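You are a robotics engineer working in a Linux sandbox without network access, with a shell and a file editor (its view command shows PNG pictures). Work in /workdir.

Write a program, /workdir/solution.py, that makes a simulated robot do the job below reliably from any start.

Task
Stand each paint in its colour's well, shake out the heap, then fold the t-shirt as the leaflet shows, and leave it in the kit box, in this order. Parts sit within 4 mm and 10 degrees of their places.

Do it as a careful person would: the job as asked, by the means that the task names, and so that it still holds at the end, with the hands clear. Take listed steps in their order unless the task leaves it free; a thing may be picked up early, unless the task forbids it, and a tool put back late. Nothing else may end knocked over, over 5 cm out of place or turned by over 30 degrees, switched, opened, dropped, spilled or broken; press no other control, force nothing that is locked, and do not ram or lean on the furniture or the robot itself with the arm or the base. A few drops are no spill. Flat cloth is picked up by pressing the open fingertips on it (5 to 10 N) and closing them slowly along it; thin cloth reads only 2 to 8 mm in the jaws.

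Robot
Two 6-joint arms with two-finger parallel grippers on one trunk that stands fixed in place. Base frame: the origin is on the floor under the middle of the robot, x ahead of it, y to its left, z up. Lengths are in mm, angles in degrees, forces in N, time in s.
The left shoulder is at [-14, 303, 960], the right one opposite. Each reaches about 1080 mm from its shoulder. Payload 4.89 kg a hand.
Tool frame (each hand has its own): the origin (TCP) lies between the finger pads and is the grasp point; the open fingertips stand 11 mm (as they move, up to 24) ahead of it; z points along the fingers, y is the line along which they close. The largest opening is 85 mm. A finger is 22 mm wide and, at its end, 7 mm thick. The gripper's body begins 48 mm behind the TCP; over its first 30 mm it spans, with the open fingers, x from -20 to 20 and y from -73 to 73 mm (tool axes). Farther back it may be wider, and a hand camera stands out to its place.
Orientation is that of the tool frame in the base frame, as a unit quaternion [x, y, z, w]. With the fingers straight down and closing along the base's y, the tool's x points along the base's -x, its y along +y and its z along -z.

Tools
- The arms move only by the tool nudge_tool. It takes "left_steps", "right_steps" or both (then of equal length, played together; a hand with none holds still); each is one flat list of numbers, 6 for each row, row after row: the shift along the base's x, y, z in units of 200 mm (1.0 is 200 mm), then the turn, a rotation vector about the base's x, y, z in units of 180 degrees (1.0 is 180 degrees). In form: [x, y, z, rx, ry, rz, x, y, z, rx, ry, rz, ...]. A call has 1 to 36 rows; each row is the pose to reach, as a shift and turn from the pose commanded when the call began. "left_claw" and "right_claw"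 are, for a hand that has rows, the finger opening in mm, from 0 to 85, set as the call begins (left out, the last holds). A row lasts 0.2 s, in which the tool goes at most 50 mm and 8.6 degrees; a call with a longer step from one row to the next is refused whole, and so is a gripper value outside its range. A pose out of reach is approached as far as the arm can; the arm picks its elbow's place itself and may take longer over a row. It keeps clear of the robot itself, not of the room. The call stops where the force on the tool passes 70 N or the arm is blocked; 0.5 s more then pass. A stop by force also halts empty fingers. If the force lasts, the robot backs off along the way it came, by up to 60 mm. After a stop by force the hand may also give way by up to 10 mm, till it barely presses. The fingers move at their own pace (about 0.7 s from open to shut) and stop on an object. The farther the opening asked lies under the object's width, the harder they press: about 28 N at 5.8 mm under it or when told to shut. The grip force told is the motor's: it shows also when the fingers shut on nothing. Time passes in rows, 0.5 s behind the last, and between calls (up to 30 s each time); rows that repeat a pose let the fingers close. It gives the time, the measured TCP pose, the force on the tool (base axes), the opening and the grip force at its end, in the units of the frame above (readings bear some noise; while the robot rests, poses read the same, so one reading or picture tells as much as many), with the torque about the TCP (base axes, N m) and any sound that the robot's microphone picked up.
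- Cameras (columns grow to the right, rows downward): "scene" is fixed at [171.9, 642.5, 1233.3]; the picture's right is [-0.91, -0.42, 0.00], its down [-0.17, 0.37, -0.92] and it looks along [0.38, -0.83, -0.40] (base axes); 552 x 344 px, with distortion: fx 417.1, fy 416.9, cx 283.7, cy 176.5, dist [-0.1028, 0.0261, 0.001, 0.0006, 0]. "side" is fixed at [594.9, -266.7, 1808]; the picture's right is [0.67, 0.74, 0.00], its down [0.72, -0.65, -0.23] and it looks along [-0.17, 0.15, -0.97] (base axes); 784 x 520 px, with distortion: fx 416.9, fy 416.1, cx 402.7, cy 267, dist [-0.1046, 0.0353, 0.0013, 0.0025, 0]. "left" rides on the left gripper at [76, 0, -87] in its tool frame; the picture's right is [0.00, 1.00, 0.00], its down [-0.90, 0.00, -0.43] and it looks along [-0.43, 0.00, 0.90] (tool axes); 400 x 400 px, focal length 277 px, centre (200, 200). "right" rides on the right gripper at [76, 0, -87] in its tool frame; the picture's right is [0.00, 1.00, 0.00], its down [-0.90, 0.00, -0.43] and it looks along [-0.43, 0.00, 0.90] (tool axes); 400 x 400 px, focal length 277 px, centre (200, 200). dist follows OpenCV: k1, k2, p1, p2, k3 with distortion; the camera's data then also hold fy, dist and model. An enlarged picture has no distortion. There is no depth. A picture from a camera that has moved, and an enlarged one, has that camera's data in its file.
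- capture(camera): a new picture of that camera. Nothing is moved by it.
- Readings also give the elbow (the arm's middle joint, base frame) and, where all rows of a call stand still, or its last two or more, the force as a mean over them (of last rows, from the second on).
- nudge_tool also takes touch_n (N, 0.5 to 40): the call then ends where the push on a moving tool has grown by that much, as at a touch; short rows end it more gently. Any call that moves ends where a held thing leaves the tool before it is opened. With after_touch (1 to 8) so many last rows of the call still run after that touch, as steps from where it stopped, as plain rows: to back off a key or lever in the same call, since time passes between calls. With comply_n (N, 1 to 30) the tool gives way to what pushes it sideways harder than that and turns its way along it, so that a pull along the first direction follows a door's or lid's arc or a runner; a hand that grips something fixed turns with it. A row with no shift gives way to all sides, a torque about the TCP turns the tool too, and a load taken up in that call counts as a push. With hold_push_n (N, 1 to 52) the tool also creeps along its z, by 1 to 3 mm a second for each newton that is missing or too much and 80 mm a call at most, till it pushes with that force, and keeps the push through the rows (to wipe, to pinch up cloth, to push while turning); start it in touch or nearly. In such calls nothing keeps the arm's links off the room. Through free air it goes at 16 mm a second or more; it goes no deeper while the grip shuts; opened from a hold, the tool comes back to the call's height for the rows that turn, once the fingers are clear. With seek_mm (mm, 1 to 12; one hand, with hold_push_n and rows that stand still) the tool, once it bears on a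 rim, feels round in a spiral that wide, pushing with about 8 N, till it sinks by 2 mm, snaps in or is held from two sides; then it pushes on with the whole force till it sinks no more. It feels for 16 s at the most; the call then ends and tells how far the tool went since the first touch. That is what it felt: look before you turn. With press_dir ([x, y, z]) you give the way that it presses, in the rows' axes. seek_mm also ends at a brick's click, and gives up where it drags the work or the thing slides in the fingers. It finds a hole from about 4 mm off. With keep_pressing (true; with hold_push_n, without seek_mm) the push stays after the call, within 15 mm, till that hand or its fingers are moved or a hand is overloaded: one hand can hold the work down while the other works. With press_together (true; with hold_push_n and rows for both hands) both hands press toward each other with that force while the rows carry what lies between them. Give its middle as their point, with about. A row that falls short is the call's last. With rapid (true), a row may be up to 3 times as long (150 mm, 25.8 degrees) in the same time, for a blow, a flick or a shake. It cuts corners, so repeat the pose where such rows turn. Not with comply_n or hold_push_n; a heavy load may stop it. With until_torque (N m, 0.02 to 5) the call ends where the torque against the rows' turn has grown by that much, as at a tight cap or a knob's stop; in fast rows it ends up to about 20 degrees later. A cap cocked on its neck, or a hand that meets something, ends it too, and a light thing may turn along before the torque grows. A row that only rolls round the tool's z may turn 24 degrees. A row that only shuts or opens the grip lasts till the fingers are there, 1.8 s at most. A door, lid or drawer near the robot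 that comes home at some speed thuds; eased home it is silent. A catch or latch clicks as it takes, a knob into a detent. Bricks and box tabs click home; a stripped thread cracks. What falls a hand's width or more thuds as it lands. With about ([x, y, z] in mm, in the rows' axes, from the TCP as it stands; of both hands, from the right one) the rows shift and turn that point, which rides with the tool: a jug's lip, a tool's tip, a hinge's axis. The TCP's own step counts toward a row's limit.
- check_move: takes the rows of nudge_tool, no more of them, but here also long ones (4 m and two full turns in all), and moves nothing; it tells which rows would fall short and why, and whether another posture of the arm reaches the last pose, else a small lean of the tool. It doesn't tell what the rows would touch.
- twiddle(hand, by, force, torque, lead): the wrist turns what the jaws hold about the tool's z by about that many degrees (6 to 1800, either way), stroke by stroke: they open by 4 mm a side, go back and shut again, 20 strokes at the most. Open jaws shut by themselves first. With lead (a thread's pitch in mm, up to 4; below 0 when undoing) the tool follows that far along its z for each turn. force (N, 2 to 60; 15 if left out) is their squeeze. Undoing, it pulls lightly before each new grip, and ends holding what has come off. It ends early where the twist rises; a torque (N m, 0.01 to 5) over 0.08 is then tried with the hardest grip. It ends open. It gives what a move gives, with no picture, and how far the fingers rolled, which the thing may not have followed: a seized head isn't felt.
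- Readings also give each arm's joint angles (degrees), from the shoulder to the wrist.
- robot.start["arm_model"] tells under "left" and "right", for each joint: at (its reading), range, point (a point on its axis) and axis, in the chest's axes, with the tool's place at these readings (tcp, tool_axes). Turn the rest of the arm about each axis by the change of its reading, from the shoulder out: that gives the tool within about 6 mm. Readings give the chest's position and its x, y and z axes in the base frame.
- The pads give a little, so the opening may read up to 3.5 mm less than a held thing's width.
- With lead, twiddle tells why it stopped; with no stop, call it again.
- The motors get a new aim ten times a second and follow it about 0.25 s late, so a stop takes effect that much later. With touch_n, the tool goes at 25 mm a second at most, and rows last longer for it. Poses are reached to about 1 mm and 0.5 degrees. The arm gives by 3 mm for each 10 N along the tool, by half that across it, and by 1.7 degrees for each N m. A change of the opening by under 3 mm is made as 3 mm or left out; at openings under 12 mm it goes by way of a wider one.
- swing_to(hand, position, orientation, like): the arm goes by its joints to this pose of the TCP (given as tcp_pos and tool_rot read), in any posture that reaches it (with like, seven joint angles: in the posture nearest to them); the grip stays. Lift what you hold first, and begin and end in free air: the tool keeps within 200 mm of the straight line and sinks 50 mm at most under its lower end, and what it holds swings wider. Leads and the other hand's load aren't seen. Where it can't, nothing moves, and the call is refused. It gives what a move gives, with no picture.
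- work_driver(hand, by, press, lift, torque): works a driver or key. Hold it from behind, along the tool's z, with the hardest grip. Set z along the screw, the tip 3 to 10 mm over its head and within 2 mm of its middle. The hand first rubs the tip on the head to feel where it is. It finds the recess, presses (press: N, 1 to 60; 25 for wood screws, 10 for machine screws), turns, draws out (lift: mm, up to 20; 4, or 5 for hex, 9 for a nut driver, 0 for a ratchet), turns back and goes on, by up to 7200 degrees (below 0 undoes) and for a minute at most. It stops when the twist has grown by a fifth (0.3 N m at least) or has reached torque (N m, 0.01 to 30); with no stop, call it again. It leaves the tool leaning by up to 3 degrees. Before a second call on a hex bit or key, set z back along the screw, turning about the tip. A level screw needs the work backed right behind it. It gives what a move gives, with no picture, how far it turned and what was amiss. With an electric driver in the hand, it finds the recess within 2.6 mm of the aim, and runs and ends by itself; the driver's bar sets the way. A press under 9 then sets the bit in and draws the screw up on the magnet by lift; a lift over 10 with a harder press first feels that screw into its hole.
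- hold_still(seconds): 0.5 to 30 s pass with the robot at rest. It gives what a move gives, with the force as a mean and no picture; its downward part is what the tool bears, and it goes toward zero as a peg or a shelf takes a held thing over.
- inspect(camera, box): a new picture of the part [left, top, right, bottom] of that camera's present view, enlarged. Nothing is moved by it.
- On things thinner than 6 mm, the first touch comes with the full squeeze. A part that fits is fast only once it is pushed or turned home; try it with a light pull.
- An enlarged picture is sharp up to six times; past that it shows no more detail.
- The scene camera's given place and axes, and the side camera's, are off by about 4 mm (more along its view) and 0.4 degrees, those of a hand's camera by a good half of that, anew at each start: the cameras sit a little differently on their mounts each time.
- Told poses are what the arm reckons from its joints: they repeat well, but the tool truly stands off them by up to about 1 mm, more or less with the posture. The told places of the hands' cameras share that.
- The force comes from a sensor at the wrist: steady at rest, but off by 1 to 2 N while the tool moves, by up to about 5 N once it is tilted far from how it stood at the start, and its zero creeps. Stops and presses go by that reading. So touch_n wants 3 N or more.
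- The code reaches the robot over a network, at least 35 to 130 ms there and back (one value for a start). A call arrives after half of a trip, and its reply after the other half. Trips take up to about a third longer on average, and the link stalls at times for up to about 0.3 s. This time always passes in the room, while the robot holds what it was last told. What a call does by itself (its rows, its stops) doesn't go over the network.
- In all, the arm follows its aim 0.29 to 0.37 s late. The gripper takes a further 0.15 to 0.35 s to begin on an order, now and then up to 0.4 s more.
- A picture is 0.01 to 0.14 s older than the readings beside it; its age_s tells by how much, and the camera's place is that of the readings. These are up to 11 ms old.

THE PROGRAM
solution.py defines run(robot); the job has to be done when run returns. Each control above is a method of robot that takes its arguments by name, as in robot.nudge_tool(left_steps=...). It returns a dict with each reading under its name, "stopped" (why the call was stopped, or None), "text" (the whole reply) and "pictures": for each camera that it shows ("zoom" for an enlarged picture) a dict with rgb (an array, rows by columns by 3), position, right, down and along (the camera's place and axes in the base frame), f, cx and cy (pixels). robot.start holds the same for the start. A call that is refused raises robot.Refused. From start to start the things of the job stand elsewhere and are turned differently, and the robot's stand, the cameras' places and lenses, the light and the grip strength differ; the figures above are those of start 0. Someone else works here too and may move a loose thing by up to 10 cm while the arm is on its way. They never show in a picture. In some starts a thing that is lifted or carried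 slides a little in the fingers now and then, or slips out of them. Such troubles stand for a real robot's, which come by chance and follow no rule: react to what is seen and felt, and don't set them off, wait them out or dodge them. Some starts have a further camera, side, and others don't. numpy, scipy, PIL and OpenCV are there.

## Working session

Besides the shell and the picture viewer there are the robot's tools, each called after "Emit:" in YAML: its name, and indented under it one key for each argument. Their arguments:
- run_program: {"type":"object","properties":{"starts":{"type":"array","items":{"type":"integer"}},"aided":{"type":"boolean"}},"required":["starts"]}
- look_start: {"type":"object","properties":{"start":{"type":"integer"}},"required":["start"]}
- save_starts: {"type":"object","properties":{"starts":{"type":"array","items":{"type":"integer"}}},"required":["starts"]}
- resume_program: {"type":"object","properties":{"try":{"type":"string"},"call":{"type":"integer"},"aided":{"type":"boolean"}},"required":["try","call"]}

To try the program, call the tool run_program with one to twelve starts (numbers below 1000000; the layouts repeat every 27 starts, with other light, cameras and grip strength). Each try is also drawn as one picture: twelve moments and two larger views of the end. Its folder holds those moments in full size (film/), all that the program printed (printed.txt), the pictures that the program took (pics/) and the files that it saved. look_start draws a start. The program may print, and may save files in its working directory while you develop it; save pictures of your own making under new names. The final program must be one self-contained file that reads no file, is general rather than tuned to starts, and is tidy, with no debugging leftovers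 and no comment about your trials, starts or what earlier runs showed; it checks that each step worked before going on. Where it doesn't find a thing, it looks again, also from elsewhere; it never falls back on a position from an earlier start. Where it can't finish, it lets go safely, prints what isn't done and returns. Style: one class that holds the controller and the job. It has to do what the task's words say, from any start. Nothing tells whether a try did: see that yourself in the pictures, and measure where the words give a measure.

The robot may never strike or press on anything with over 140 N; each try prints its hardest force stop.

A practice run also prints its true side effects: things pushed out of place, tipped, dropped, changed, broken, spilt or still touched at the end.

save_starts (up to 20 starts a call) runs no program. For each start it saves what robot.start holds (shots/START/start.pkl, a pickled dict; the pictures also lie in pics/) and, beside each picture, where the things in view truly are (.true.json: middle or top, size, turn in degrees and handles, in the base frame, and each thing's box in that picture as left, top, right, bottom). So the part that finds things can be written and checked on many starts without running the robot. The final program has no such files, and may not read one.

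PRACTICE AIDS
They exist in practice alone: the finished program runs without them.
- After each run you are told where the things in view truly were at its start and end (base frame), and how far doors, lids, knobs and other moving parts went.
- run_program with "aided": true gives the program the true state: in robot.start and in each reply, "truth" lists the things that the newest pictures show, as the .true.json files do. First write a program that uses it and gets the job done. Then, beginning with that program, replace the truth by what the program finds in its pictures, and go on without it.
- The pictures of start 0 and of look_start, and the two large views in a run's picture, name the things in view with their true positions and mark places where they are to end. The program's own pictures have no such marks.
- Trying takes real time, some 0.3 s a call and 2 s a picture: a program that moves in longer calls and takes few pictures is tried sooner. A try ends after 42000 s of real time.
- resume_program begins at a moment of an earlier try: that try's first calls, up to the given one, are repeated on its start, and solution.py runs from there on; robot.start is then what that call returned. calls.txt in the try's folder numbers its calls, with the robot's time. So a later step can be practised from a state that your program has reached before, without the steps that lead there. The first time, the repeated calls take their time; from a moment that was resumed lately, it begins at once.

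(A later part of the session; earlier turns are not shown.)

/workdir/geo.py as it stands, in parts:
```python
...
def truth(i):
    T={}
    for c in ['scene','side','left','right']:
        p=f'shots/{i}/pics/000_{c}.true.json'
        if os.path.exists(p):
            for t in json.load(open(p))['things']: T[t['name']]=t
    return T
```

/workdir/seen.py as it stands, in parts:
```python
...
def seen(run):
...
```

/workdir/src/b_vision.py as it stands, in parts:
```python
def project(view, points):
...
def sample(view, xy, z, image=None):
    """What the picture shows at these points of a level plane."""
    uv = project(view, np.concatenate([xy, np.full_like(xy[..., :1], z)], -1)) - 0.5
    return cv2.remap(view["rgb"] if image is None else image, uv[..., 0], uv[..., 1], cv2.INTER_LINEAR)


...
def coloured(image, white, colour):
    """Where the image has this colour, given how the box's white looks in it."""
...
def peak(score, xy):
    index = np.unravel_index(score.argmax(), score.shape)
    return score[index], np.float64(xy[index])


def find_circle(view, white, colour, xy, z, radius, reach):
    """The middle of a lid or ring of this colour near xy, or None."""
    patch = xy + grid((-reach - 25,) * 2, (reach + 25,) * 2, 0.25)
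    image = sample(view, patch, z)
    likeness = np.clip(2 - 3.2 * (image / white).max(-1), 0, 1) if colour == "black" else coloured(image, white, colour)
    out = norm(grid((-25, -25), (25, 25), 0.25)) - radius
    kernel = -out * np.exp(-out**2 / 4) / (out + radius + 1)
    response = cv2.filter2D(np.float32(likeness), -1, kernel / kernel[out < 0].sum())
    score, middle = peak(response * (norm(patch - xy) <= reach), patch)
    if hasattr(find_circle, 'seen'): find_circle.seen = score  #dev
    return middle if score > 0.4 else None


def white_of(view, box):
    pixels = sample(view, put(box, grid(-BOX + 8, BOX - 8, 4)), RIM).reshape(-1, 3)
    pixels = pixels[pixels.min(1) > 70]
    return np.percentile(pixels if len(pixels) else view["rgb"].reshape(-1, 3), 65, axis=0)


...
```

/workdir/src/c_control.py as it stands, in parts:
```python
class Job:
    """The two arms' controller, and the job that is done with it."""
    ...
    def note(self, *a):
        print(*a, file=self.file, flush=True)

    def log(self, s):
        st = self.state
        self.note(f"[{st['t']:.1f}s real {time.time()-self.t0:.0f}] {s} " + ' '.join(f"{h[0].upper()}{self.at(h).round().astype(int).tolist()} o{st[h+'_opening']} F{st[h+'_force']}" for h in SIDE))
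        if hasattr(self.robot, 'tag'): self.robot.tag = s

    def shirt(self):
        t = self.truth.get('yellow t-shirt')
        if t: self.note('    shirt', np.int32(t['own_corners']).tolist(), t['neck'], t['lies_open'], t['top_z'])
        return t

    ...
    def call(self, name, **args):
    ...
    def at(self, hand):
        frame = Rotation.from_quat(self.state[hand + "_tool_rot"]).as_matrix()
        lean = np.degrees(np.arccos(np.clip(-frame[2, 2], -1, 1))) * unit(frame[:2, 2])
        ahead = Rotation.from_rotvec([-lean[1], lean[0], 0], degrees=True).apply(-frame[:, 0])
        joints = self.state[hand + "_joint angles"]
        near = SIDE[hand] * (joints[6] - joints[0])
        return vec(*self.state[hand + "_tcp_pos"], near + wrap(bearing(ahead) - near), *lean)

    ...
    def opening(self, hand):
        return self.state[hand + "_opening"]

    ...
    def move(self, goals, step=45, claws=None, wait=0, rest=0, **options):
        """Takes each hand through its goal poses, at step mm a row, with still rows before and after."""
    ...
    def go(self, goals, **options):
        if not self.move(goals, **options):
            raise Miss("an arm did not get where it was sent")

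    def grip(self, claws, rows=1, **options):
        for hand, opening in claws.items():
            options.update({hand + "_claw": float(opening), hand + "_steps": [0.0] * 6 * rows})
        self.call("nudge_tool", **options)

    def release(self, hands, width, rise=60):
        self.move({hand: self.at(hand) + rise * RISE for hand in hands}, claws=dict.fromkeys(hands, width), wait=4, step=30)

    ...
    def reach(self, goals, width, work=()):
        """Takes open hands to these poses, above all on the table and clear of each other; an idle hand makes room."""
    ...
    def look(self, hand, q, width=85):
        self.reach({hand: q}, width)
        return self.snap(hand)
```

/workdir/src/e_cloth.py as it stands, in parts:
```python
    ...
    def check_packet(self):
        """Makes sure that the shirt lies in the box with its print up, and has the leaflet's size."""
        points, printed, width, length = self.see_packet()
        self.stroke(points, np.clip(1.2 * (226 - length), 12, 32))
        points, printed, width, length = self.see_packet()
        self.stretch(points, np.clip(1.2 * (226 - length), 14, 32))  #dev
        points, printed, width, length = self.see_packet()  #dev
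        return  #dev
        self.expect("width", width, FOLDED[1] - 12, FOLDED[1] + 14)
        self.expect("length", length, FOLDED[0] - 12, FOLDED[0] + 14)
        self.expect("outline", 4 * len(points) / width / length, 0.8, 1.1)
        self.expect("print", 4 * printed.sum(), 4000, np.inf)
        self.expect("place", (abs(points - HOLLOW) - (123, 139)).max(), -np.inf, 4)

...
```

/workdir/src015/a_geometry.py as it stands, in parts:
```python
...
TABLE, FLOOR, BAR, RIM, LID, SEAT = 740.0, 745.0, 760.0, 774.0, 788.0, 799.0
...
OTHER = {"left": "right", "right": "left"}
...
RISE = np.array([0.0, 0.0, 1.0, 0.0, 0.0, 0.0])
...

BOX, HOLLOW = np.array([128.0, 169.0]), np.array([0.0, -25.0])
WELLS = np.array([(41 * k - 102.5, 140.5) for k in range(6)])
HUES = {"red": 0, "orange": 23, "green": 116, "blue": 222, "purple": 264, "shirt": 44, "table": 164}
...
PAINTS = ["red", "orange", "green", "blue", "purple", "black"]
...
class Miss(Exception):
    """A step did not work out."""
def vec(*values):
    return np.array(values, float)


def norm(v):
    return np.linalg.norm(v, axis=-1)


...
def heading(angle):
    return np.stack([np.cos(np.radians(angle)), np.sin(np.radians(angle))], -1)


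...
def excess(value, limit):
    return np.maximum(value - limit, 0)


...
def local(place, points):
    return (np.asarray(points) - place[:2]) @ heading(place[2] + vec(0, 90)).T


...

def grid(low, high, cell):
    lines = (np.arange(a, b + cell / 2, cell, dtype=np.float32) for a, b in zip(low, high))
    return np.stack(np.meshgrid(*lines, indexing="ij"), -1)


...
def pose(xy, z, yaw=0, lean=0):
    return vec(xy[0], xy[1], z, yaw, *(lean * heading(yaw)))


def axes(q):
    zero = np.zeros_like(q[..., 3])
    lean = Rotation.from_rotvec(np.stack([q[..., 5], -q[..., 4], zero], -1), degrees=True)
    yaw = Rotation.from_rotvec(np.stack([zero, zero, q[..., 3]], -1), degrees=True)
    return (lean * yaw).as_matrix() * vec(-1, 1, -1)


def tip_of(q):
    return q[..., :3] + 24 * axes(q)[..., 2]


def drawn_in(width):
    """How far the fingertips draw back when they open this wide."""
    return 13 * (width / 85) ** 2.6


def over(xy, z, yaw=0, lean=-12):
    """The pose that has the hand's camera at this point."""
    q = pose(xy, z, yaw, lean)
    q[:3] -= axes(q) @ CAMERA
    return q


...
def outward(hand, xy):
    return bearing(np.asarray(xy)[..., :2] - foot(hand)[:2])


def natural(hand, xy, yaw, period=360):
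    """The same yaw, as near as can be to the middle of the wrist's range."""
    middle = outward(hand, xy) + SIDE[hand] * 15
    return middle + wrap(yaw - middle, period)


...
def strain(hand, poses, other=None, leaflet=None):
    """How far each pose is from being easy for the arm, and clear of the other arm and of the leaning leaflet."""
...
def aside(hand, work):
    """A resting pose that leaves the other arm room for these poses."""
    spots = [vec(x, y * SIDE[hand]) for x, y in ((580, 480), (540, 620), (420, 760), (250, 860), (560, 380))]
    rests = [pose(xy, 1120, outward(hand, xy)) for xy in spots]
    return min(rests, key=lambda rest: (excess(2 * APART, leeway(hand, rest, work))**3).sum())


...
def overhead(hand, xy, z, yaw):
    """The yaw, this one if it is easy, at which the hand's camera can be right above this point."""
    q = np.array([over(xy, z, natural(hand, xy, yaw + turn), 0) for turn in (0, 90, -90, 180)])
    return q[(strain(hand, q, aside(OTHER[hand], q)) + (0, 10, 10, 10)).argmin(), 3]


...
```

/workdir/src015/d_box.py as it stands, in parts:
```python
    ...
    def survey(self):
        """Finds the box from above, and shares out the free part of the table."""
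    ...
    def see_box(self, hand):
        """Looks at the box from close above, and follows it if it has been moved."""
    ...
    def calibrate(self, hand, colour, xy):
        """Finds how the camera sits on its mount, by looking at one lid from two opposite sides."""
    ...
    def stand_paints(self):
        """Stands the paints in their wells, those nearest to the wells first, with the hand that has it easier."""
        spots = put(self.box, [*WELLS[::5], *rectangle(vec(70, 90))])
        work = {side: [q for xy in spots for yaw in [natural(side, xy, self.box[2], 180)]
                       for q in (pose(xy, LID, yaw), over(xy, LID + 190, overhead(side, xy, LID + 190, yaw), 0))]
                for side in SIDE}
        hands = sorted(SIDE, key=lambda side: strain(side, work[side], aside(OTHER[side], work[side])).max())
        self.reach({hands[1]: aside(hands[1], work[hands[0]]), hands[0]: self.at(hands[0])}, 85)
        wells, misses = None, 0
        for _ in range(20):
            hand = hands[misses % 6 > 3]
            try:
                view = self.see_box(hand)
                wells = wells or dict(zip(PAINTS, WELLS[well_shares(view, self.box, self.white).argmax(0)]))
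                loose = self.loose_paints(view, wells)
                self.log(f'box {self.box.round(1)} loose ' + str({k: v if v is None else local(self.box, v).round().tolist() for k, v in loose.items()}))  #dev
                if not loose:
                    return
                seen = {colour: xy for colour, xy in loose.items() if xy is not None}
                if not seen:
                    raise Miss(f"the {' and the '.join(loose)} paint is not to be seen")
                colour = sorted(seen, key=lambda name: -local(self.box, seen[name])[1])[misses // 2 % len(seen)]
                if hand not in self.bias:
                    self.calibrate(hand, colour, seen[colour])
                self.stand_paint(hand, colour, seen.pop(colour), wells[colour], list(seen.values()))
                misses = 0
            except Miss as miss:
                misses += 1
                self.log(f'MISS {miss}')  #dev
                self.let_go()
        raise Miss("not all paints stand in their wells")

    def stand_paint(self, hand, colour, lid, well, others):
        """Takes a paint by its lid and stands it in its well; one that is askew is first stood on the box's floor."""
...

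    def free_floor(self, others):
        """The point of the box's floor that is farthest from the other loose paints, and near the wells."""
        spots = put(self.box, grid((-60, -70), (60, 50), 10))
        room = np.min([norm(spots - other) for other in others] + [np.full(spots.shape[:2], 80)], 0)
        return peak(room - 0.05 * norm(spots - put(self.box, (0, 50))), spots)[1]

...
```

View /workdir/view/m.png

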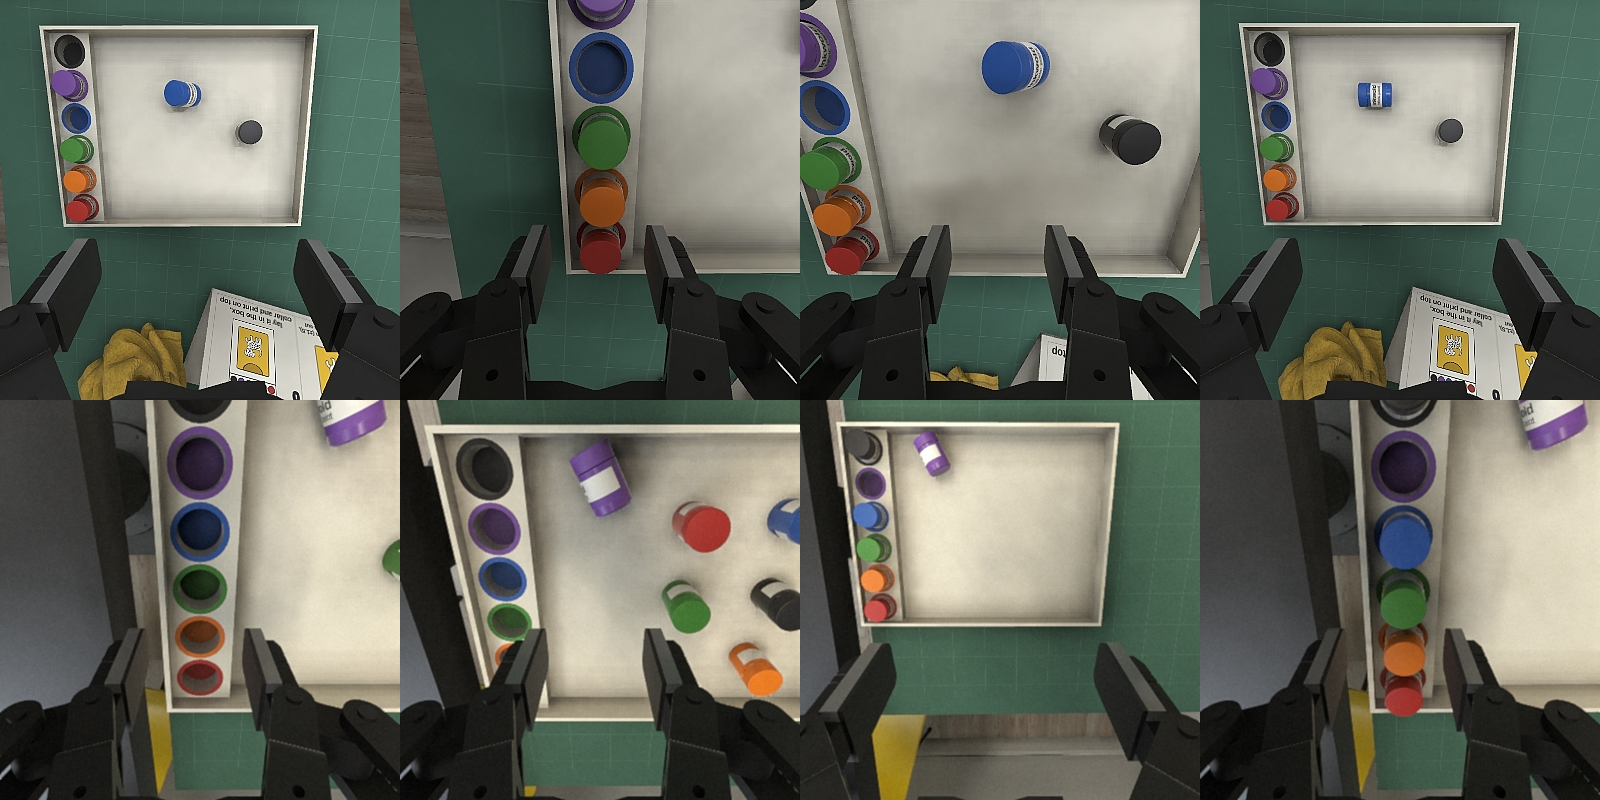

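```bash
cd /workdir && python - <<'EOF'
from PIL import Image
import numpy as np, json, glob
a=sorted(glob.glob('runs/016_start168/pics/*_left.png'))
def c(p,x,y,h=45): return np.array(Image.open(p).convert('RGB').crop((x-h,y-h,x+h,y+h)).resize((400,400),Image.BICUBIC))
r=[c('runs/016_start168/pics/095_left.png',215,68),c('runs/016_start168/pics/192_left.png',215,70,60),c('runs/016_start168/pics/194_left.png',205,70,60),c('runs/016_start174/pics/031_left.png',200,78)]
Image.fromarray(np.hstack(r)).save('view/m.png')
t=json.load(open(glob.glob('shots/0/pics/*left*true.json')[0]))
for x in (t if isinstance(t,list) else t.get('things',t)):
    if 'paint' in str(x.get('name')): print(x); break
EOF
cat src/x_paints.py; sed -n 1,200p fake2.py | cut -c1-220 | head -70
```

```text
{'name': 'red fabric paint', 'centre': [460.0, -141.0, 766.0], 'size': [30.0, 30.0, 43.0], 'yaw': 64.0, 'tilt': 0, 'foot_top_z': [745.0, 788.0], 'box': [116, 35, 146, 63]}
    def lane(self, y0, y1):
        xs = np.arange(300, 700, 4)
        room = self.room_at(grid((300, min(y0, y1)), (696, max(y0, y1)), 4)).min(1)
        return xs[np.minimum(room, 186).argmax()], room.max()

    def work(self):
        self.survey()
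        self.stand_paints()
        self.log('PAINTS DONE')
        self.move({'right': aside('right', [pose(xy, z) for xy in put(self.box, rectangle(BOX)) for z in (RIM, 1100)])}, step=FAST)
        self.home = self.box
        lane, room = self.lane(max(self.box[1], 0), 560); self.note('lane', lane, room)
        self.slide_box(vec(lane, 520, 90 if self.home[0] % 2 < 1 else -90), lane)
        self.log(f'PARKED {self.box.round(1)}')
        self.slide_box(self.home, lane)
        self.log(f'HOME {self.box.round(1)} {self.home.round(1)}')


def run(robot):
    job = Job(robot)
    try:
        job.work()
    except Exception:
        import traceback; job.note(traceback.format_exc()); print('EXC')
# kinematic stand-in with a drawn box and pots
from fake import *
import solution as S
RGB={'red':(190,40,40),'orange':(230,120,40),'green':(80,150,70),'blue':(60,100,200),'purple':(140,90,200),'black':(55,55,55)}
class Fake2(Fake):
    def __init__(s,i):
        super().__init__(i); s.i=i; b=s.T['kit box']; s.box=K.vec(*b['centre'][:2],b['yaw'])
        s.pots={k:S.local(s.box,K.vec(*s.T[k+' fabric paint']['centre'][:2])) for k in RGB}; s.held={}; s.cloth=None; s.touch=1.; s.margin=1e9
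    def nudge_tool(s,**kw):
        kw=dict(kw); t=kw.pop('touch_n',None)
        before={h:s.q(h) for h in S.SIDE}
        for h in S.SIDE:
            q=before[h]
            if h+'_claw' in kw:
                s.held.pop(h,None)
                if kw[h+'_claw']<30 and q[2]<805:
                    l=S.local(s.box,q[:2])
                    for k,p in s.pots.items():
                        if S.norm(p-l)<6: s.held[h]=(k,); kw[h+'_claw']=30
                    if kw[h+'_claw']<5 and abs((abs(l)-S.BOX).max()+2.5)<6: s.held[h]=('box',S.local(q[[0,1,3]],s.box[:2]),s.box[2]-q[3]); kw[h+'_claw']=5
        st=super().nudge_tool(**kw)
        for h,g in s.held.items():
            q=s.q(h)
            if g[0]=='box':
                s.box=K.vec(*S.put(q[[0,1,3]],g[1]),K.wrap(q[3]+g[2]))
                for r in np.array(kw.get(h+'_steps',[])).reshape(-1,6):
                    p=K.vec(*(before[h][:2]+200*r[:2]),before[h][3]+180*r[5]); b=K.vec(*S.put(p,g[1]),p[2]+g[2]); o=S.put(b,S.along(S.rectangle(S.BOX),20))
                    d=min(-cv2.pointPolygonTest(np.float32(s.lay['L']),tuple(x),True) for x in o); s.margin=min(s.margin,d)
                    if o[:,0].min()<s.xf-30: s.w('overhang',int(s.xf-o[:,0].min())); break
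            else: s.pots[g[0]]=S.local(s.box,q[:2])
        return st
    def q(s,h): return q_of(np.array(s.st[h+'_tcp_pos']),Rot.from_quat(s.st[h+'_tool_rot']).as_matrix())
    def render(s,h,size=400,box=(0,0,400,400)):
        R=Rot.from_quat(s.st[h+'_tool_rot']).as_matrix(); k=size/(box[2]-box[0])
        c=dict(position=np.array(s.st[h+'_tcp_pos'])+R@K.CAMERA,right=R[:,1],down=R@K.vec(-.903,0,-.43),along=R@K.vec(-.43,0,.903),f=277.*k,cx=(200.-box[0])*k,cy=(200.-box[1])*k)
        u,v=np.meshgrid(np.arange(size)+.5,np.arange(size)+.5); d=c['along']+((u-c['cx'])/c['f'])[...,None]*c['right']+((v-c['cy'])/c['f'])[...,None]*c['down']
        P=lambda z: c['position'][:2]+((z-c['position'][2])/np.minimum(d[...,2],-1e-3))[...,None]*d[...,:2]
        top=np.full((700,1000,3),(110,90,80),np.uint8); px=lambda P: np.int32(np.stack([(P[...,1]+600)/2,P[...,0]/2],-1))
        yl={2:1088,8:1088,18:1088,23:1030,10:1000,7:1000}.get(s.i,max(min(s.lay['yl'],1050),830)); xf=max(s.xf,184)
        cv2.fillPoly(top,[px(np.array([(xf,yl-1250),(xf+800,yl-1250),(xf+800,yl),(xf,yl)]))],(50,100,80))
        cv2.fillPoly(top,[px(s.lay['L'])],(200,200,195))
        if s.cloth is not None: cv2.fillPoly(top,[px(s.cloth)],(200,150,30))
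        p=P(740); im=cv2.remap(top,np.float32((p[...,1]+600)/2),np.float32(p[...,0]/2),cv2.INTER_LINEAR)
        im[(abs(S.local(s.box,P(774)))<S.BOX).all(-1)]=(200,200,195)
        l=S.local(s.box,P(760))
        for w,col in zip(S.WELLS,RGB.values()): im[S.norm(l-w)<19.5]=col; im[S.norm(l-w)<16]=np.array(col)//2
        if getattr(s,'inbox',0): im[(abs(l-(0,-25))<(90,110)).all(-1)]=(200,150,30); im[(abs(l-(0,-25))<(40,40)).all(-1)]=(200,200,200)
        l=S.local(s.box,P(788))
        for k,w in s.pots.items(): im[S.norm(l-w)<15]=RGB[k]
        c['rgb']=cv2.GaussianBlur(im,(0,0),.7); return c
if __name__=='__main__':
    import traceback
    for k in (map(int,sys.argv[1:]) if len(sys.argv)>1 else range(27)):
        f=Fake2(k); j=S.Job(f)
        try: j.work()
        except Exception: print(k,traceback.format_exc()[-300:])
        log=open('log.txt').read()
        print(k,round(f.st['t']),list(j.bias),'miss',log.count('MISS'),'slides',log.count('slid to'),'leaf',int(f.margin),[l[:22] for l in log.splitlines() if l.startswith('lane')],len(f.warn),'; '.join(' '.join(map(str,
```

View /workdir/view/m.png

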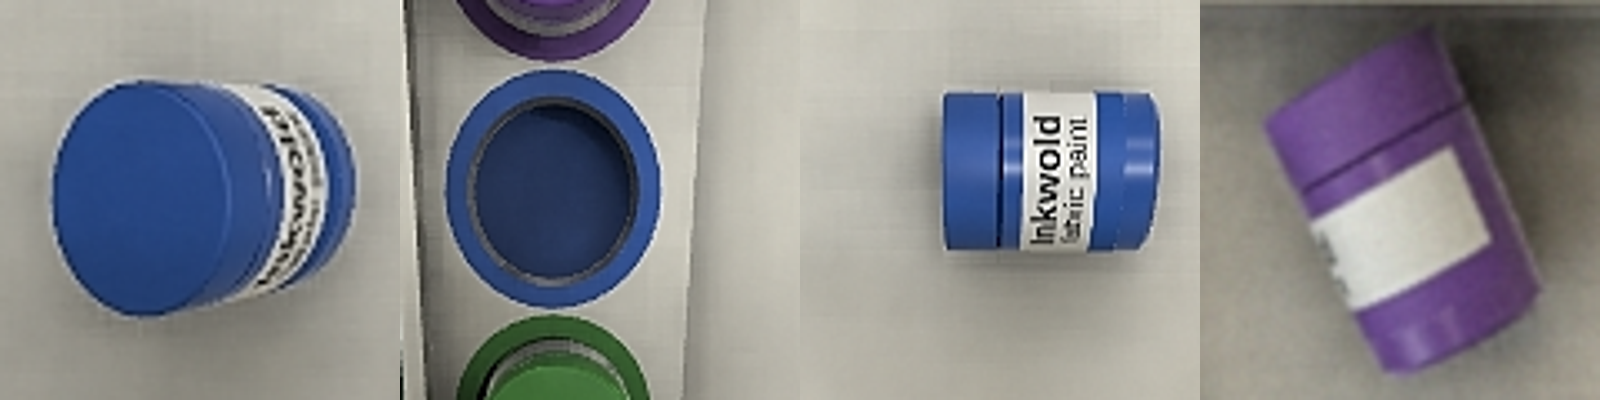

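```bash
cd /workdir && python - <<'EOF'
def rep(a,b):
    global s
    assert s.count(a)==1,(a,s.count(a)); s=s.replace(a,b)
p='src/a_geometry.py'; s=open(p).read()
rep("BOX, HOLLOW = np.array([128.0, 169.0]), np.array([0.0, -25.0])\n","BOX, HOLLOW, INSIDE = np.array([(128.0, 169.0), (0.0, -25.0), (123.0, 139.0)])\n")
rep('''def grid(low''','''def past_hollow(points):
    """How far points, in the box's frame, lie outside its floor."""
    return (abs(points - HOLLOW) - INSIDE).max(-1)


def grid(low''')
rep('''def tip_of(q):
    return q[..., :3] + 24 * axes(q)[..., 2]
''','''def tip_of(q):
    return q[..., :3] + 24 * axes(q)[..., 2]


def drawn_back(q, distance):
    """The pose from which this one lies so far ahead, along the fingers."""
    return q - vec(*distance * axes(q)[:, 2], 0, 0, 0)
''')
open(p,'w').write(s)

p='src/b_vision.py'; s=open(p).read()
rep('''def find_circle(view, white, colour, xy, z, radius, reach):''','''def likeness(image, white, colour):
    if colour == "black":
        return np.float32(np.clip(2 - 3.2 * (image / white).max(-1), 0, 1))
    return np.float32(coloured(image, white, colour))


def find_circle(view, white, colour, xy, z, radius, reach):''')
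rep('''    image = sample(view, patch, z)
    likeness = np.clip(2 - 3.2 * (image / white).max(-1), 0, 1) if colour == "black" else coloured(image, white, colour)
''','')
rep("cv2.filter2D(np.float32(likeness), -1,","cv2.filter2D(likeness(sample(view, patch, z), white, colour), -1,")
rep('''def white_of(view, box):''','''def find_fallen(view, white, colour, xy):
    """The middle and the axis of a pot of this colour that lies on its side near xy, or None."""
    patch, window, scores = xy + grid((-70, -70), (70, 70), 0.5), grid((-34, -34), (34, 34), 0.5), []
    image = likeness(sample(view, patch, BAR), white, colour)
    for yaw in range(0, 180, 3):
        points = abs(local(vec(0, 0, yaw), window))
        out = (points - (22.5, 15)).max(-1)
        ends, rim = (out < 0) & (points[..., 0] > 9), (out > 0) & (out < 4)
        scores.append(cv2.filter2D(image, -1, np.float32(ends / ends.sum() - rim / rim.sum())))
    score, place = peak(np.max(scores, 0) * (norm(patch - xy) < 36), np.dstack([patch, 3 * np.argmax(scores, 0)]))
    find_fallen.seen = score  #dev
    return place if score > 0.66 else None


def lid_end(view, place):
    """The bearing of that end of a fallen pot which has the dark groove under the lid."""
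    depths = []
    for way in (1, -1):
        light = np.log(sample(view, put(place, way * grid((7, -7), (14.5, 7), 0.25)), RIM).sum(2).mean(1) + 10)
        depths.append((np.minimum(light[:-12], light[12:]) - light[6:-6]).max())
    lid_end.seen = depths  #dev
    return place[2] + 180 * np.argmax(depths)


def white_of(view, box):''')
open(p,'w').write(s)

p='src/d_box.py'; s=open(p).read()
rep('''        wells, misses = None, 0
        for _ in range(20):''','''        wells, misses, fallen = None, 0, set()
        for _ in range(30):''')
rep('''                colour = sorted(seen, key=lambda name: -local(self.box, seen[name])[1])[misses // 2 % len(seen)]
                if hand not in self.bias:
                    self.calibrate(hand, colour, seen[colour])
                self.stand_paint(hand, colour, seen.pop(colour), wells[colour], list(seen.values()))
                misses = 0
''','''                order = sorted(seen, key=lambda name: (name in fallen, -local(self.box, seen[name])[1]))
                colour = order[misses // 2 % len(seen)]
                xy, others = seen.pop(colour), list(seen.values())
                place = self.see_fallen(hand, colour, xy) if misses or colour in fallen else None
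                if place is None:
                    if hand not in self.bias:
                        self.calibrate(hand, colour, xy)
                    self.stand_paint(hand, colour, xy, wells[colour], others)
                elif colour in fallen or fallen >= set(seen):
                    self.set_upright(hand, place, others)
                else:
                    fallen.add(colour)
                misses = 0
''')
rep('''    def free_floor(self, others):''','''    def see_fallen(self, hand, colour, xy):
        """The place of a paint that lies on its side, turned toward its bottom; None if it stands."""
        yaw = overhead(hand, xy, LID + 170, outward(hand, xy))
        for _ in range(2):
            view = self.look(hand, over(xy, LID + 170, yaw, 0), 44)
            place = find_fallen(view, self.white, colour, xy)
            self.note('  fallen?', colour, round(float(find_fallen.seen), 2), place, self.pot(colour))  #dev
            if place is None:
                return None
            xy = place[:2]
        middle = project(view, [(*xy, RIM)])[0].round()
        view = self.call("inspect", camera=hand, box=np.r_[middle - 50, middle + 50].clip(0, 400).tolist())["pictures"]["zoom"]
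        end = lid_end(view, place)
        self.note('  lid end', end, np.round(lid_end.seen, 3))  #dev
        return vec(*xy - put(vec(0, 0, yaw), self.bias.get(hand, (0, 0))), end + 180)

    def set_upright(self, hand, place, others):
        """Stands a fallen paint up on the box's floor; one that lies along a wall is taken by its ends and laid clear."""
        way = np.sign(past_hollow(local(self.box, place[:2])))
        beside, behind = (min([(way * past_hollow(local(self.box, tips))).min()] + [norm(tips - xy).min() - 15 for xy in others])
                          for tips in (put(place, rectangle(half)) for half in (vec(11, 28), vec(35, 11))))
        by_ends = beside < min(behind, 1)
        yaw, width = natural(hand, place, place[2] + 90 * by_ends, 180 if by_ends else 360), 55 if by_ends else 42
        start = drawn_back(pose(place, FLOOR + 15, yaw, 0 if by_ends else 20), 14)
        free, taken = self.free_floor(others), np.array([*put(self.box, WELLS), *others])
        height, lean = (FLOOR + 13, 0) if by_ends else (FLOOR + 22, -58)
        ends = np.array([drawn_back(pose(free, height, yaw + turn, lean), 14) for turn in range(-180, 181, 20)])
        room = norm((free + 70 * heading(ends[:, 3]))[:, None] - taken).min(1)
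        costs = strain(hand, ends, aside(OTHER[hand], ends), self.leaflet) + 2 * excess(85, room) + abs(ends[:, 3] - yaw) / 20
        end = ends[costs.argmin()]
        self.reach({hand: start + 75 * RISE}, width, [end])
        self.go({hand: start + 36 * RISE}, step=20, rest=1)
        if not self.move({hand: start}, touch_n=5):
            self.go({hand: self.at(hand) + 4 * RISE})
        self.grip({hand: width - 18})
        self.log(f'took fallen by_ends {by_ends} {beside:.0f} {behind:.0f} cost {costs.min():.0f}')  #dev
        if self.opening(hand) < width - 15:
            raise Miss("the fallen paint is not between the fingers")
        self.go({hand: [start + 80 * RISE, end + 70 * RISE, end + 22 * RISE]}, step=25, rest=1)
        self.move({hand: end}, touch_n=4)
        self.log('stood up')  #dev
        self.release([hand], width + 4, 80)

    def free_floor(self, others):''')
open(p,'w').write(s)

p='src/c_control.py'; s=open(p).read()
rep('''    def shirt(self):''','''    def pot(self, colour):
        t = self.truth.get(colour + ' fabric paint', {})
        return {k: v for k, v in t.items() if k not in ('name', 'size', 'box')}

    def shirt(self):''')
open(p,'w').write(s)

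p='src/e_cloth.py'; s=open(p).read()
rep("(abs(points - HOLLOW) - (123, 139)).max()","past_hollow(points).max()")
open(p,'w').write(s)

open('src/x_fall.py','w').write('''
    def tip_over(self, hand, colour, rng):
        self.see_box(hand)
        xy = vec(*self.pot(colour)['centre'][:2])
        others = np.array([self.pot(c)['centre'][:2] for c in PAINTS if c != colour])
        yaw = natural(hand, xy, self.box[2], 180)
        self.reach({hand: pose(xy, SEAT + 60, yaw)}, 44)
        self.move({hand: pose(xy, SEAT, yaw)}, step=20, rest=1)
        self.grip({hand: 24})
        for _ in range(3000):
            goal = put(self.box, rng.uniform((-95, -135), (95, 95)))
            q = pose(goal, SEAT + rng.uniform(12, 24), outward(hand, goal) + rng.uniform(-140, 140), -52)
            if norm(others - goal).min() > 60 and strain(hand, q, aside(OTHER[hand], q), self.leaflet)[0] < 1: break
        self.move({hand: [pose(xy, SEAT + 70, yaw), q + 50 * RISE, q]}, step=35, rest=1)
        self.release([hand], 50)

    def work(self):
        self.survey()
        rng = np.random.default_rng(int(self.box[0] * 1000))
        hand = 'left' if self.box[1] > -60 else 'right'
        for c in rng.permutation(PAINTS)[:4]:
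            self.tip_over(hand, str(c), rng)
        self.see_box(hand)
        for c in PAINTS: self.note('  pot', c, self.pot(c))
        self.log('TIPPED')
        try: self.stand_paints()
        finally:
            for c in PAINTS: self.note('  END', c, self.pot(c))
        self.log('PAINTS DONE')


def run(robot):
    np.set_printoptions(legacy='1.25', suppress=True)
    job = Job(robot)
    try:
        job.work()
    except Exception:
        import traceback; job.note(traceback.format_exc()); print('EXC')
''')
EOF
python build.py x_fall && python - <<'EOF'
import solution as S, json, numpy as np
from PIL import Image
def V(p):
    j=json.load(open(p+'.json')); j['rgb']=np.array(Image.open(p+'.png').convert('RGB')); return j
for p,c,box in (('runs/016_start168/pics/194_left','blue',(451,-57,-175)),('runs/016_start168/pics/095_left','blue',(451,-57,-175)),('runs/016_start174/pics/031_left','purple',(356,-23,90)),('runs/016_start174/pics/017_left','purple',(356,-23,90)),('runs/016_start168/pics/081_left','blue',(451,-57,-175)),('runs/016_start168/pics/106_left','black',(451,-57,-175))):
    v=V(p); w=S.white_of(v,S.vec(*box)); xy=np.array(v['position'][:2]); pl=S.find_fallen(v,w,c,xy)
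    print(p[-20:],round(float(S.find_fallen.seen),2),pl, None if pl is None else (S.lid_end(v,pl),np.round(S.lid_end.seen,3)))
EOF
```

```text
art168/pics/194_left 0.92 [405.4 -68.2  93. ] (np.float64(273.0), array([0.18 , 1.302]))
art168/pics/095_left 0.52 None None
art174/pics/031_left 0.87 [298.8  73.1 114. ] (np.float64(114.0), array([0.352, 0.041]))
art174/pics/017_left 0.39 None None
art168/pics/081_left 0.39 None None
art168/pics/106_left 0.36 None None
```

Emit:
run_program:
  starts: [1000,1001,1003,1005,1006,1011,1017,1019]
  aided: true

```text
start 1000: the program ran to its end; ended at 570 s after 375 calls; force stops 0; side effects: none; picture: runs/017_start1000/film.png
truly, at the start (base frame, mm): kit box middle [463.0, 46.0, 757.0], turned 165.0 degrees; red fabric paint middle [402.0, 75.0, 766.0], turned 165.0 degrees; orange fabric paint middle [549.0, 110.0, 766.0], turned 165.0 degrees; green fabric paint middle [466.0, 56.0, 766.0], turned 165.0 degrees; blue fabric paint middle [420.0, 149.0, 766.0], turned 165.0 degrees; purple fabric paint middle [526.0, 35.0, 766.0], turned 165.0 degrees; black fabric paint middle [485.0, 133.0, 766.0], turned 165.0 degrees; kit box inside top [470.0, 70.0, 745.0], turned 165.0 degrees; yellow t-shirt middle [858.0, -222.0, 772.0], its own corners (two of the hem, then the upper outer ends) [[781.0, -201.0, 741.0], [853.0, -217.0, 741.0], [873.0, -331.0, 741.0], [830.0, -132.0, 741.0]], the middle of its top edge [930.0, -270.0, 745.0], 21% lying open; stamping kit leaflet middle [816.0, 207.0, 873.0], turned -80.0 degrees
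truly, at the end (base frame, mm): kit box middle [463.0, 46.0, 757.0], turned 165.0 degrees; red fabric paint middle [389.0, -22.0, 766.0], turned -11.0 degrees; orange fabric paint middle [486.0, -107.0, 766.0], turned 165.0 degrees; green fabric paint middle [446.0, -95.0, 766.0], turned 81.0 degrees; blue fabric paint middle [416.0, -1.0, 766.0], turned 160.0 degrees; purple fabric paint middle [367.0, -75.0, 766.0], turned 165.0 degrees; black fabric paint middle [327.0, -64.0, 766.0], turned -54.0 degrees; kit box inside top [470.0, 70.0, 745.0], turned 165.0 degrees; yellow t-shirt middle [858.0, -222.0, 772.0], its own corners (two of the hem, then the upper outer ends) [[781.0, -201.0, 741.0], [853.0, -217.0, 741.0], [873.0, -331.0, 741.0], [830.0, -132.0, 741.0]], the middle of its top edge [930.0, -270.0, 745.0], 21% lying open
EXC

start 1001: the program ran to its end; ended at 241 s after 138 calls; force stops 0; side effects: none; picture: runs/017_start1001/film.png
truly, at the start (base frame, mm): kit box middle [521.0, 36.0, 757.0], turned 68.0 degrees; red fabric paint middle [556.0, 93.0, 766.0], turned 68.0 degrees; orange fabric paint middle [575.0, -56.0, 766.0], turned 68.0 degrees; green fabric paint middle [530.0, 33.0, 766.0], turned 68.0 degrees; blue fabric paint middle [628.0, 67.0, 766.0], turned 68.0 degrees; purple fabric paint middle [503.0, -26.0, 766.0], turned 68.0 degrees; black fabric paint middle [605.0, 5.0, 766.0], turned 68.0 degrees; kit box inside top [544.0, 27.0, 745.0], turned 68.0 degrees; yellow t-shirt middle [873.0, 46.0, 772.0], its own corners (two of the hem, then the upper outer ends) [[799.0, 19.0, 741.0], [866.0, 48.0, 741.0], [949.0, -34.0, 741.0], [798.0, 104.0, 741.0]], the middle of its top edge [960.0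, 49.0, 745.0], 20% lying open; stamping kit leaflet middle [855.0, 343.0, 873.0], turned -91.0 degrees
truly, at the end (base frame, mm): kit box middle [521.0, 36.0, 757.0], turned 68.0 degrees; red fabric paint middle [352.0, -8.0, 766.0], turned 18.0 degrees; orange fabric paint middle [367.0, 31.0, 766.0], turned -120.0 degrees; green fabric paint middle [382.0, 69.0, 766.0], turned 117.0 degrees; blue fabric paint middle [398.0, 107.0, 766.0], turned -101.0 degrees; purple fabric paint middle [413.0, 145.0, 766.0], turned 68.0 degrees; black fabric paint middle [428.0, 182.0, 766.0], turned 68.0 degrees; kit box inside top [544.0, 27.0, 745.0], turned 68.0 degrees; yellow t-shirt middle [873.0, 46.0, 772.0], its own corners (two of the hem, then the upper outer ends) [[799.0, 19.0, 741.0], [866.0, 48.0, 741.0], [949.0, -34.0, 741.0], [798.0, 104.0, 741.0]], the middle of its top edge [960.0, 49.0, 745.0], 20% lying open

start 1003: the program ran to its end; ended at 239 s after 147 calls; force stops 0; side effects: none; picture: runs/017_start1003/film.png
truly, at the start (base frame, mm): kit box middle [452.0, 7.0, 757.0], turned -67.0 degrees; red fabric paint middle [466.0, -58.0, 766.0], turned -67.0 degrees; orange fabric paint middle [349.0, 36.0, 766.0], turned -67.0 degrees; green fabric paint middle [443.0, 3.0, 766.0], turned -67.0 degrees; blue fabric paint middle [397.0, -89.0, 766.0], turned -67.0 degrees; purple fabric paint middle [421.0, 64.0, 766.0], turned -67.0 degrees; black fabric paint middle [370.0, -29.0, 766.0], turned -67.0 degrees; kit box inside top [429.0, -2.0, 745.0], turned -67.0 degrees; yellow t-shirt middle [827.0, -31.0, 772.0], its own corners (two of the hem, then the upper outer ends) [[749.0, -47.0, 741.0], [819.0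, -29.0, 741.0], [890.0, -122.0, 741.0], [761.0, 37.0, 741.0]], the middle of its top edge [913.0, -42.0, 745.0], 21% lying open; stamping kit leaflet middle [793.0, 372.0, 873.0], turned -90.0 degrees
truly, at the end (base frame, mm): kit box middle [452.0, 7.0, 757.0], turned -67.0 degrees; red fabric paint middle [542.0, 157.0, 766.0], turned -104.0 degrees; orange fabric paint middle [557.0, 118.0, 766.0], turned 63.0 degrees; green fabric paint middle [574.0, 81.0, 766.0], turned -67.0 degrees; blue fabric paint middle [590.0, 43.0, 766.0], turned 168.0 degrees; purple fabric paint middle [605.0, 5.0, 766.0], turned -179.0 degrees; black fabric paint middle [621.0, -33.0, 766.0], turned -67.0 degrees; kit box inside top [429.0, -2.0, 745.0], turned -67.0 degrees; yellow t-shirt middle [827.0, -31.0, 772.0], its own corners (two of the hem, then the upper outer ends) [[749.0, -47.0, 741.0], [819.0, -29.0, 741.0], [890.0, -122.0, 741.0], [761.0, 37.0, 741.0]], the middle of its top edge [913.0, -42.0, 745.0], 21% lying open

start 1005: the program ran to its end; ended at 508 s after 353 calls; force stops 0; side effects: none; picture: runs/017_start1005/film.png
truly, at the start (base frame, mm): kit box middle [454.0, -55.0, 757.0], turned -175.0 degrees; red fabric paint middle [387.0, -49.0, 766.0], turned -175.0 degrees; orange fabric paint middle [513.0, 34.0, 766.0], turned -175.0 degrees; green fabric paint middle [453.0, -45.0, 766.0], turned -175.0 degrees; blue fabric paint middle [379.0, 27.0, 766.0], turned -175.0 degrees; purple fabric paint middle [517.0, -44.0, 766.0], turned -175.0 degrees; black fabric paint middle [444.0, 35.0, 766.0], turned -175.0 degrees; kit box inside top [452.0, -30.0, 745.0], turned -175.0 degrees; yellow t-shirt middle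 [879.0, -109.0, 772.0], its own corners (two of the hem, then the upper outer ends) [[805.0, -137.0, 741.0], [871.0, -107.0, 741.0], [956.0, -188.0, 741.0], [803.0, -53.0, 741.0]], the middle of its top edge [966.0, -105.0, 745.0], 20% lying open; stamping kit leaflet middle [836.0, 192.0, 873.0], turned -104.0 degrees
truly, at the end (base frame, mm): kit box middle [454.0, -55.0, 757.0], turned -175.0 degrees; red fabric paint middle [362.0, -152.0, 760.0], turned 171.0 degrees; orange fabric paint middle [527.0, -190.0, 766.0], turned -176.0 degrees; green fabric paint middle [486.0, -194.0, 766.0], turned -101.0 degrees; blue fabric paint middle [444.0, -196.0, 766.0], turned -175.0 degrees; purple fabric paint middle [405.0, -200.0, 766.0], turned 55.0 degrees; black fabric paint middle [533.0, -66.0, 760.0], turned -169.0 degrees; kit box inside top [452.0, -30.0, 745.0], turned -175.0 degrees; yellow t-shirt middle [879.0, -109.0, 772.0], its own corners (two of the hem, then the upper outer ends) [[805.0, -137.0, 741.0], [871.0, -107.0, 741.0], [956.0, -188.0, 741.0], [803.0, -53.0, 741.0]], the middle of its top edge [966.0, -105.0, 745.0], 20% lying open
EXC

start 1006: the program ran to its end; ended at 287 s after 173 calls; force stops 0; side effects: none; picture: runs/017_start1006/film.png
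truly, at the start (base frame, mm): kit box middle [353.0, 42.0, 757.0], turned -13.0 degrees; red fabric paint middle [415.0, 15.0, 766.0], turned -13.0 degrees; orange fabric paint middle [270.0, -24.0, 766.0], turned -13.0 degrees; green fabric paint middle [351.0, 32.0, 766.0], turned -13.0 degrees; blue fabric paint middle [399.0, -59.0, 766.0], turned -13.0 degrees; purple fabric paint middle [290.0, 51.0, 766.0], turned -13.0 degrees; black fabric paint middle [334.0, -46.0, 766.0], turned -13.0 degrees; kit box inside top [347.0, 18.0, 745.0], turned -13.0 degrees; yellow t-shirt middle [855.0, -136.0, 772.0], its own corners (two of the hem, then the upper outer ends) [[777.0, -147.0, 741.0], [848.0, -133.0, 741.0], [912.0, -231.0, 741.0], [795.0, -64.0, 741.0]], the middle of its top edge [941.0, -153.0, 745.0], 21% lying open; stamping kit leaflet middle [754.0, 343.0, 873.0], turned -105.0 degrees
truly, at the end (base frame, mm): kit box middle [353.0, 42.0, 757.0], turned -13.0 degrees; red fabric paint middle [286.0, 203.0, 766.0], turned 97.0 degrees; orange fabric paint middle [326.0, 193.0, 766.0], turned -9.0 degrees; green fabric paint middle [366.0, 185.0, 766.0], turned -14.0 degrees; blue fabric paint middle [406.0, 175.0, 766.0], turned -154.0 degrees; purple fabric paint middle [446.0, 164.0, 766.0], turned -106.0 degrees; black fabric paint middle [485.0, 156.0, 766.0], turned -13.0 degrees; kit box inside top [347.0, 18.0, 745.0], turned -13.0 degrees; yellow t-shirt middle [855.0, -136.0, 772.0], its own corners (two of the hem, then the upper outer ends) [[777.0, -147.0, 741.0], [848.0, -133.0, 741.0], [912.0, -231.0, 741.0], [795.0, -64.0, 741.0]], the middle of its top edge [941.0, -153.0, 745.0], 21% lying open

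start 1011: the program ran to its end; ended at 244 s after 151 calls; force stops 0; side effects: none; picture: runs/017_start1011/film.png
truly, at the start (base frame, mm): kit box middle [359.0, -24.0, 757.0], turned 90.0 degrees; red fabric paint middle [372.0, 41.0, 766.0], turned 90.0 degrees; orange fabric paint middle [443.0, -91.0, 766.0], turned 90.0 degrees; green fabric paint middle [369.0, -25.0, 766.0], turned 90.0 degrees; blue fabric paint middle [448.0, 43.0, 766.0], turned 90.0 degrees; purple fabric paint middle [365.0, -88.0, 766.0], turned 90.0 degrees; black fabric paint middle [449.0, -23.0, 766.0], turned 90.0 degrees; kit box inside top [384.0, -25.0, 745.0], turned 90.0 degrees; yellow t-shirt middle [821.0, -130.0, 772.0], its own corners (two of the hem, then the upper outer ends) [[742.0, -127.0, 741.0], [815.0, -126.0, 741.0], [860.0, -233.0, 741.0], [774.0, -48.0, 741.0]], the middle of its top edge [902.0, -161.0, 745.0], 20% lying open; stamping kit leaflet middle [786.0, 276.0, 873.0], turned -94.0 degrees
truly, at the end (base frame, mm): kit box middle [359.0, -24.0, 757.0], turned 90.0 degrees; red fabric paint middle [217.0, -125.0, 766.0], turned 95.0 degrees; orange fabric paint middle [217.0, -85.0, 766.0], turned 90.0 degrees; green fabric paint middle [218.0, -43.0, 766.0], turned 65.0 degrees; blue fabric paint middle [219.0, -2.0, 766.0], turned 86.0 degrees; purple fabric paint middle [219.0, 37.0, 766.0], turned 83.0 degrees; black fabric paint middle [219.0, 79.0, 766.0], turned 90.0 degrees; kit box inside top [384.0, -25.0, 745.0], turned 90.0 degrees; yellow t-shirt middle [821.0, -130.0, 772.0], its own corners (two of the hem, then the upper outer ends) [[742.0, -127.0, 741.0], [815.0, -126.0, 741.0], [860.0,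 -233.0, 741.0], [774.0, -48.0, 741.0]], the middle of its top edge [902.0, -161.0, 745.0], 20% lying open

start 1017: the program ran to its end; ended at 417 s after 290 calls; force stops 0; side effects: none; picture: runs/017_start1017/film.png
truly, at the start (base frame, mm): kit box middle [461.0, 93.0, 757.0], turned 38.0 degrees; red fabric paint middle [521.0, 124.0, 766.0], turned 38.0 degrees; orange fabric paint middle [460.0, -14.0, 766.0], turned 38.0 degrees; green fabric paint middle [467.0, 85.0, 766.0], turned 38.0 degrees; blue fabric paint middle [569.0, 65.0, 766.0], turned 38.0 degrees; purple fabric paint middle [414.0, 49.0, 766.0], turned 38.0 degrees; black fabric paint middle [518.0, 23.0, 766.0], turned 38.0 degrees; kit box inside top [476.0, 73.0, 745.0], turned 38.0 degrees; yellow t-shirt middle [933.0, 34.0, 772.0], its own corners (two of the hem, then the upper outer ends) [[854.0, 31.0, 741.0], [926.0, 38.0, 741.0], [981.0, -65.0, 741.0], [879.0, 112.0, 741.0]], the middle of its top edge [1017.0, 11.0, 745.0], 21% lying open; stamping kit leaflet middle [803.0, 419.0, 873.0], turned -85.0 degrees
truly, at the end (base frame, mm): kit box middle [461.0, 93.0, 757.0], turned 38.0 degrees; red fabric paint middle [293.0, 141.0, 766.0], turned 38.0 degrees; orange fabric paint middle [325.0, 166.0, 766.0], turned 37.0 degrees; green fabric paint middle [359.0, 192.0, 766.0], turned -56.0 degrees; blue fabric paint middle [390.0, 217.0, 766.0], turned 45.0 degrees; purple fabric paint middle [423.0, 241.0, 766.0], turned 20.0 degrees; black fabric paint middle [491.0, 229.0, 760.0], turned 43.0 degrees; kit box inside top [476.0, 73.0, 745.0], turned 38.0 degrees; yellow t-shirt middle [933.0, 34.0, 772.0], its own corners (two of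 the hem, then the upper outer ends) [[854.0, 31.0, 741.0], [926.0, 38.0, 741.0], [981.0, -65.0, 741.0], [879.0, 112.0, 741.0]], the middle of its top edge [1017.0, 11.0, 745.0], 21% lying open; stamping kit leaflet middle [803.0, 419.0, 873.0], turned -85.0 degrees
EXC

start 1019: the program ran to its end; ended at 249 s after 147 calls; force stops 0; side effects: none; picture: runs/017_start1019/film.png
truly, at the start (base frame, mm): kit box middle [499.0, -127.0, 757.0], turned -78.0 degrees; red fabric paint middle [501.0, -194.0, 766.0], turned -78.0 degrees; orange fabric paint middle [403.0, -81.0, 766.0], turned -78.0 degrees; green fabric paint middle [489.0, -129.0, 766.0], turned -78.0 degrees; blue fabric paint middle [428.0, -212.0, 766.0], turned -78.0 degrees; purple fabric paint middle [479.0, -66.0, 766.0], turned -78.0 degrees; black fabric paint middle [412.0, -148.0, 766.0], turned -78.0 degrees; kit box inside top [475.0, -132.0, 745.0], turned -78.0 degrees; yellow t-shirt middle [901.0, -181.0, 772.0], its own corners (two of the hem, then the upper outer ends) [[823.0, -196.0, 741.0], [894.0, -179.0, 741.0], [962.0, -273.0, 741.0], [837.0, -112.0, 741.0]], the middle of its top edge [987.0, -193.0, 745.0], 21% lying open; stamping kit leaflet middle [838.0, 217.0, 873.0], turned -97.0 degrees
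truly, at the end (base frame, mm): kit box middle [499.0, -127.0, 757.0], turned -78.0 degrees; red fabric paint middle [615.0, 3.0, 766.0], turned 60.0 degrees; orange fabric paint middle [623.0, -37.0, 766.0], turned -94.0 degrees; green fabric paint middle [632.0, -76.0, 766.0], turned -77.0 degrees; blue fabric paint middle [641.0, -116.0, 766.0], turned -115.0 degrees; purple fabric paint middle [650.0, -157.0, 766.0], turned -78.0 degrees; black fabric paint middle [658.0, -197.0, 766.0], turned -77.0 degrees; kit box inside top [475.0, -132.0, 745.0], turned -78.0 degrees; yellow t-shirt middle [901.0, -181.0, 772.0], its own corners (two of the hem, then the upper outer ends) [[823.0, -196.0, 741.0], [894.0, -179.0, 741.0], [962.0, -273.0, 741.0], [837.0, -112.0, 741.0]], the middle of its top edge [987.0, -193.0, 745.0], 21% lying open
```

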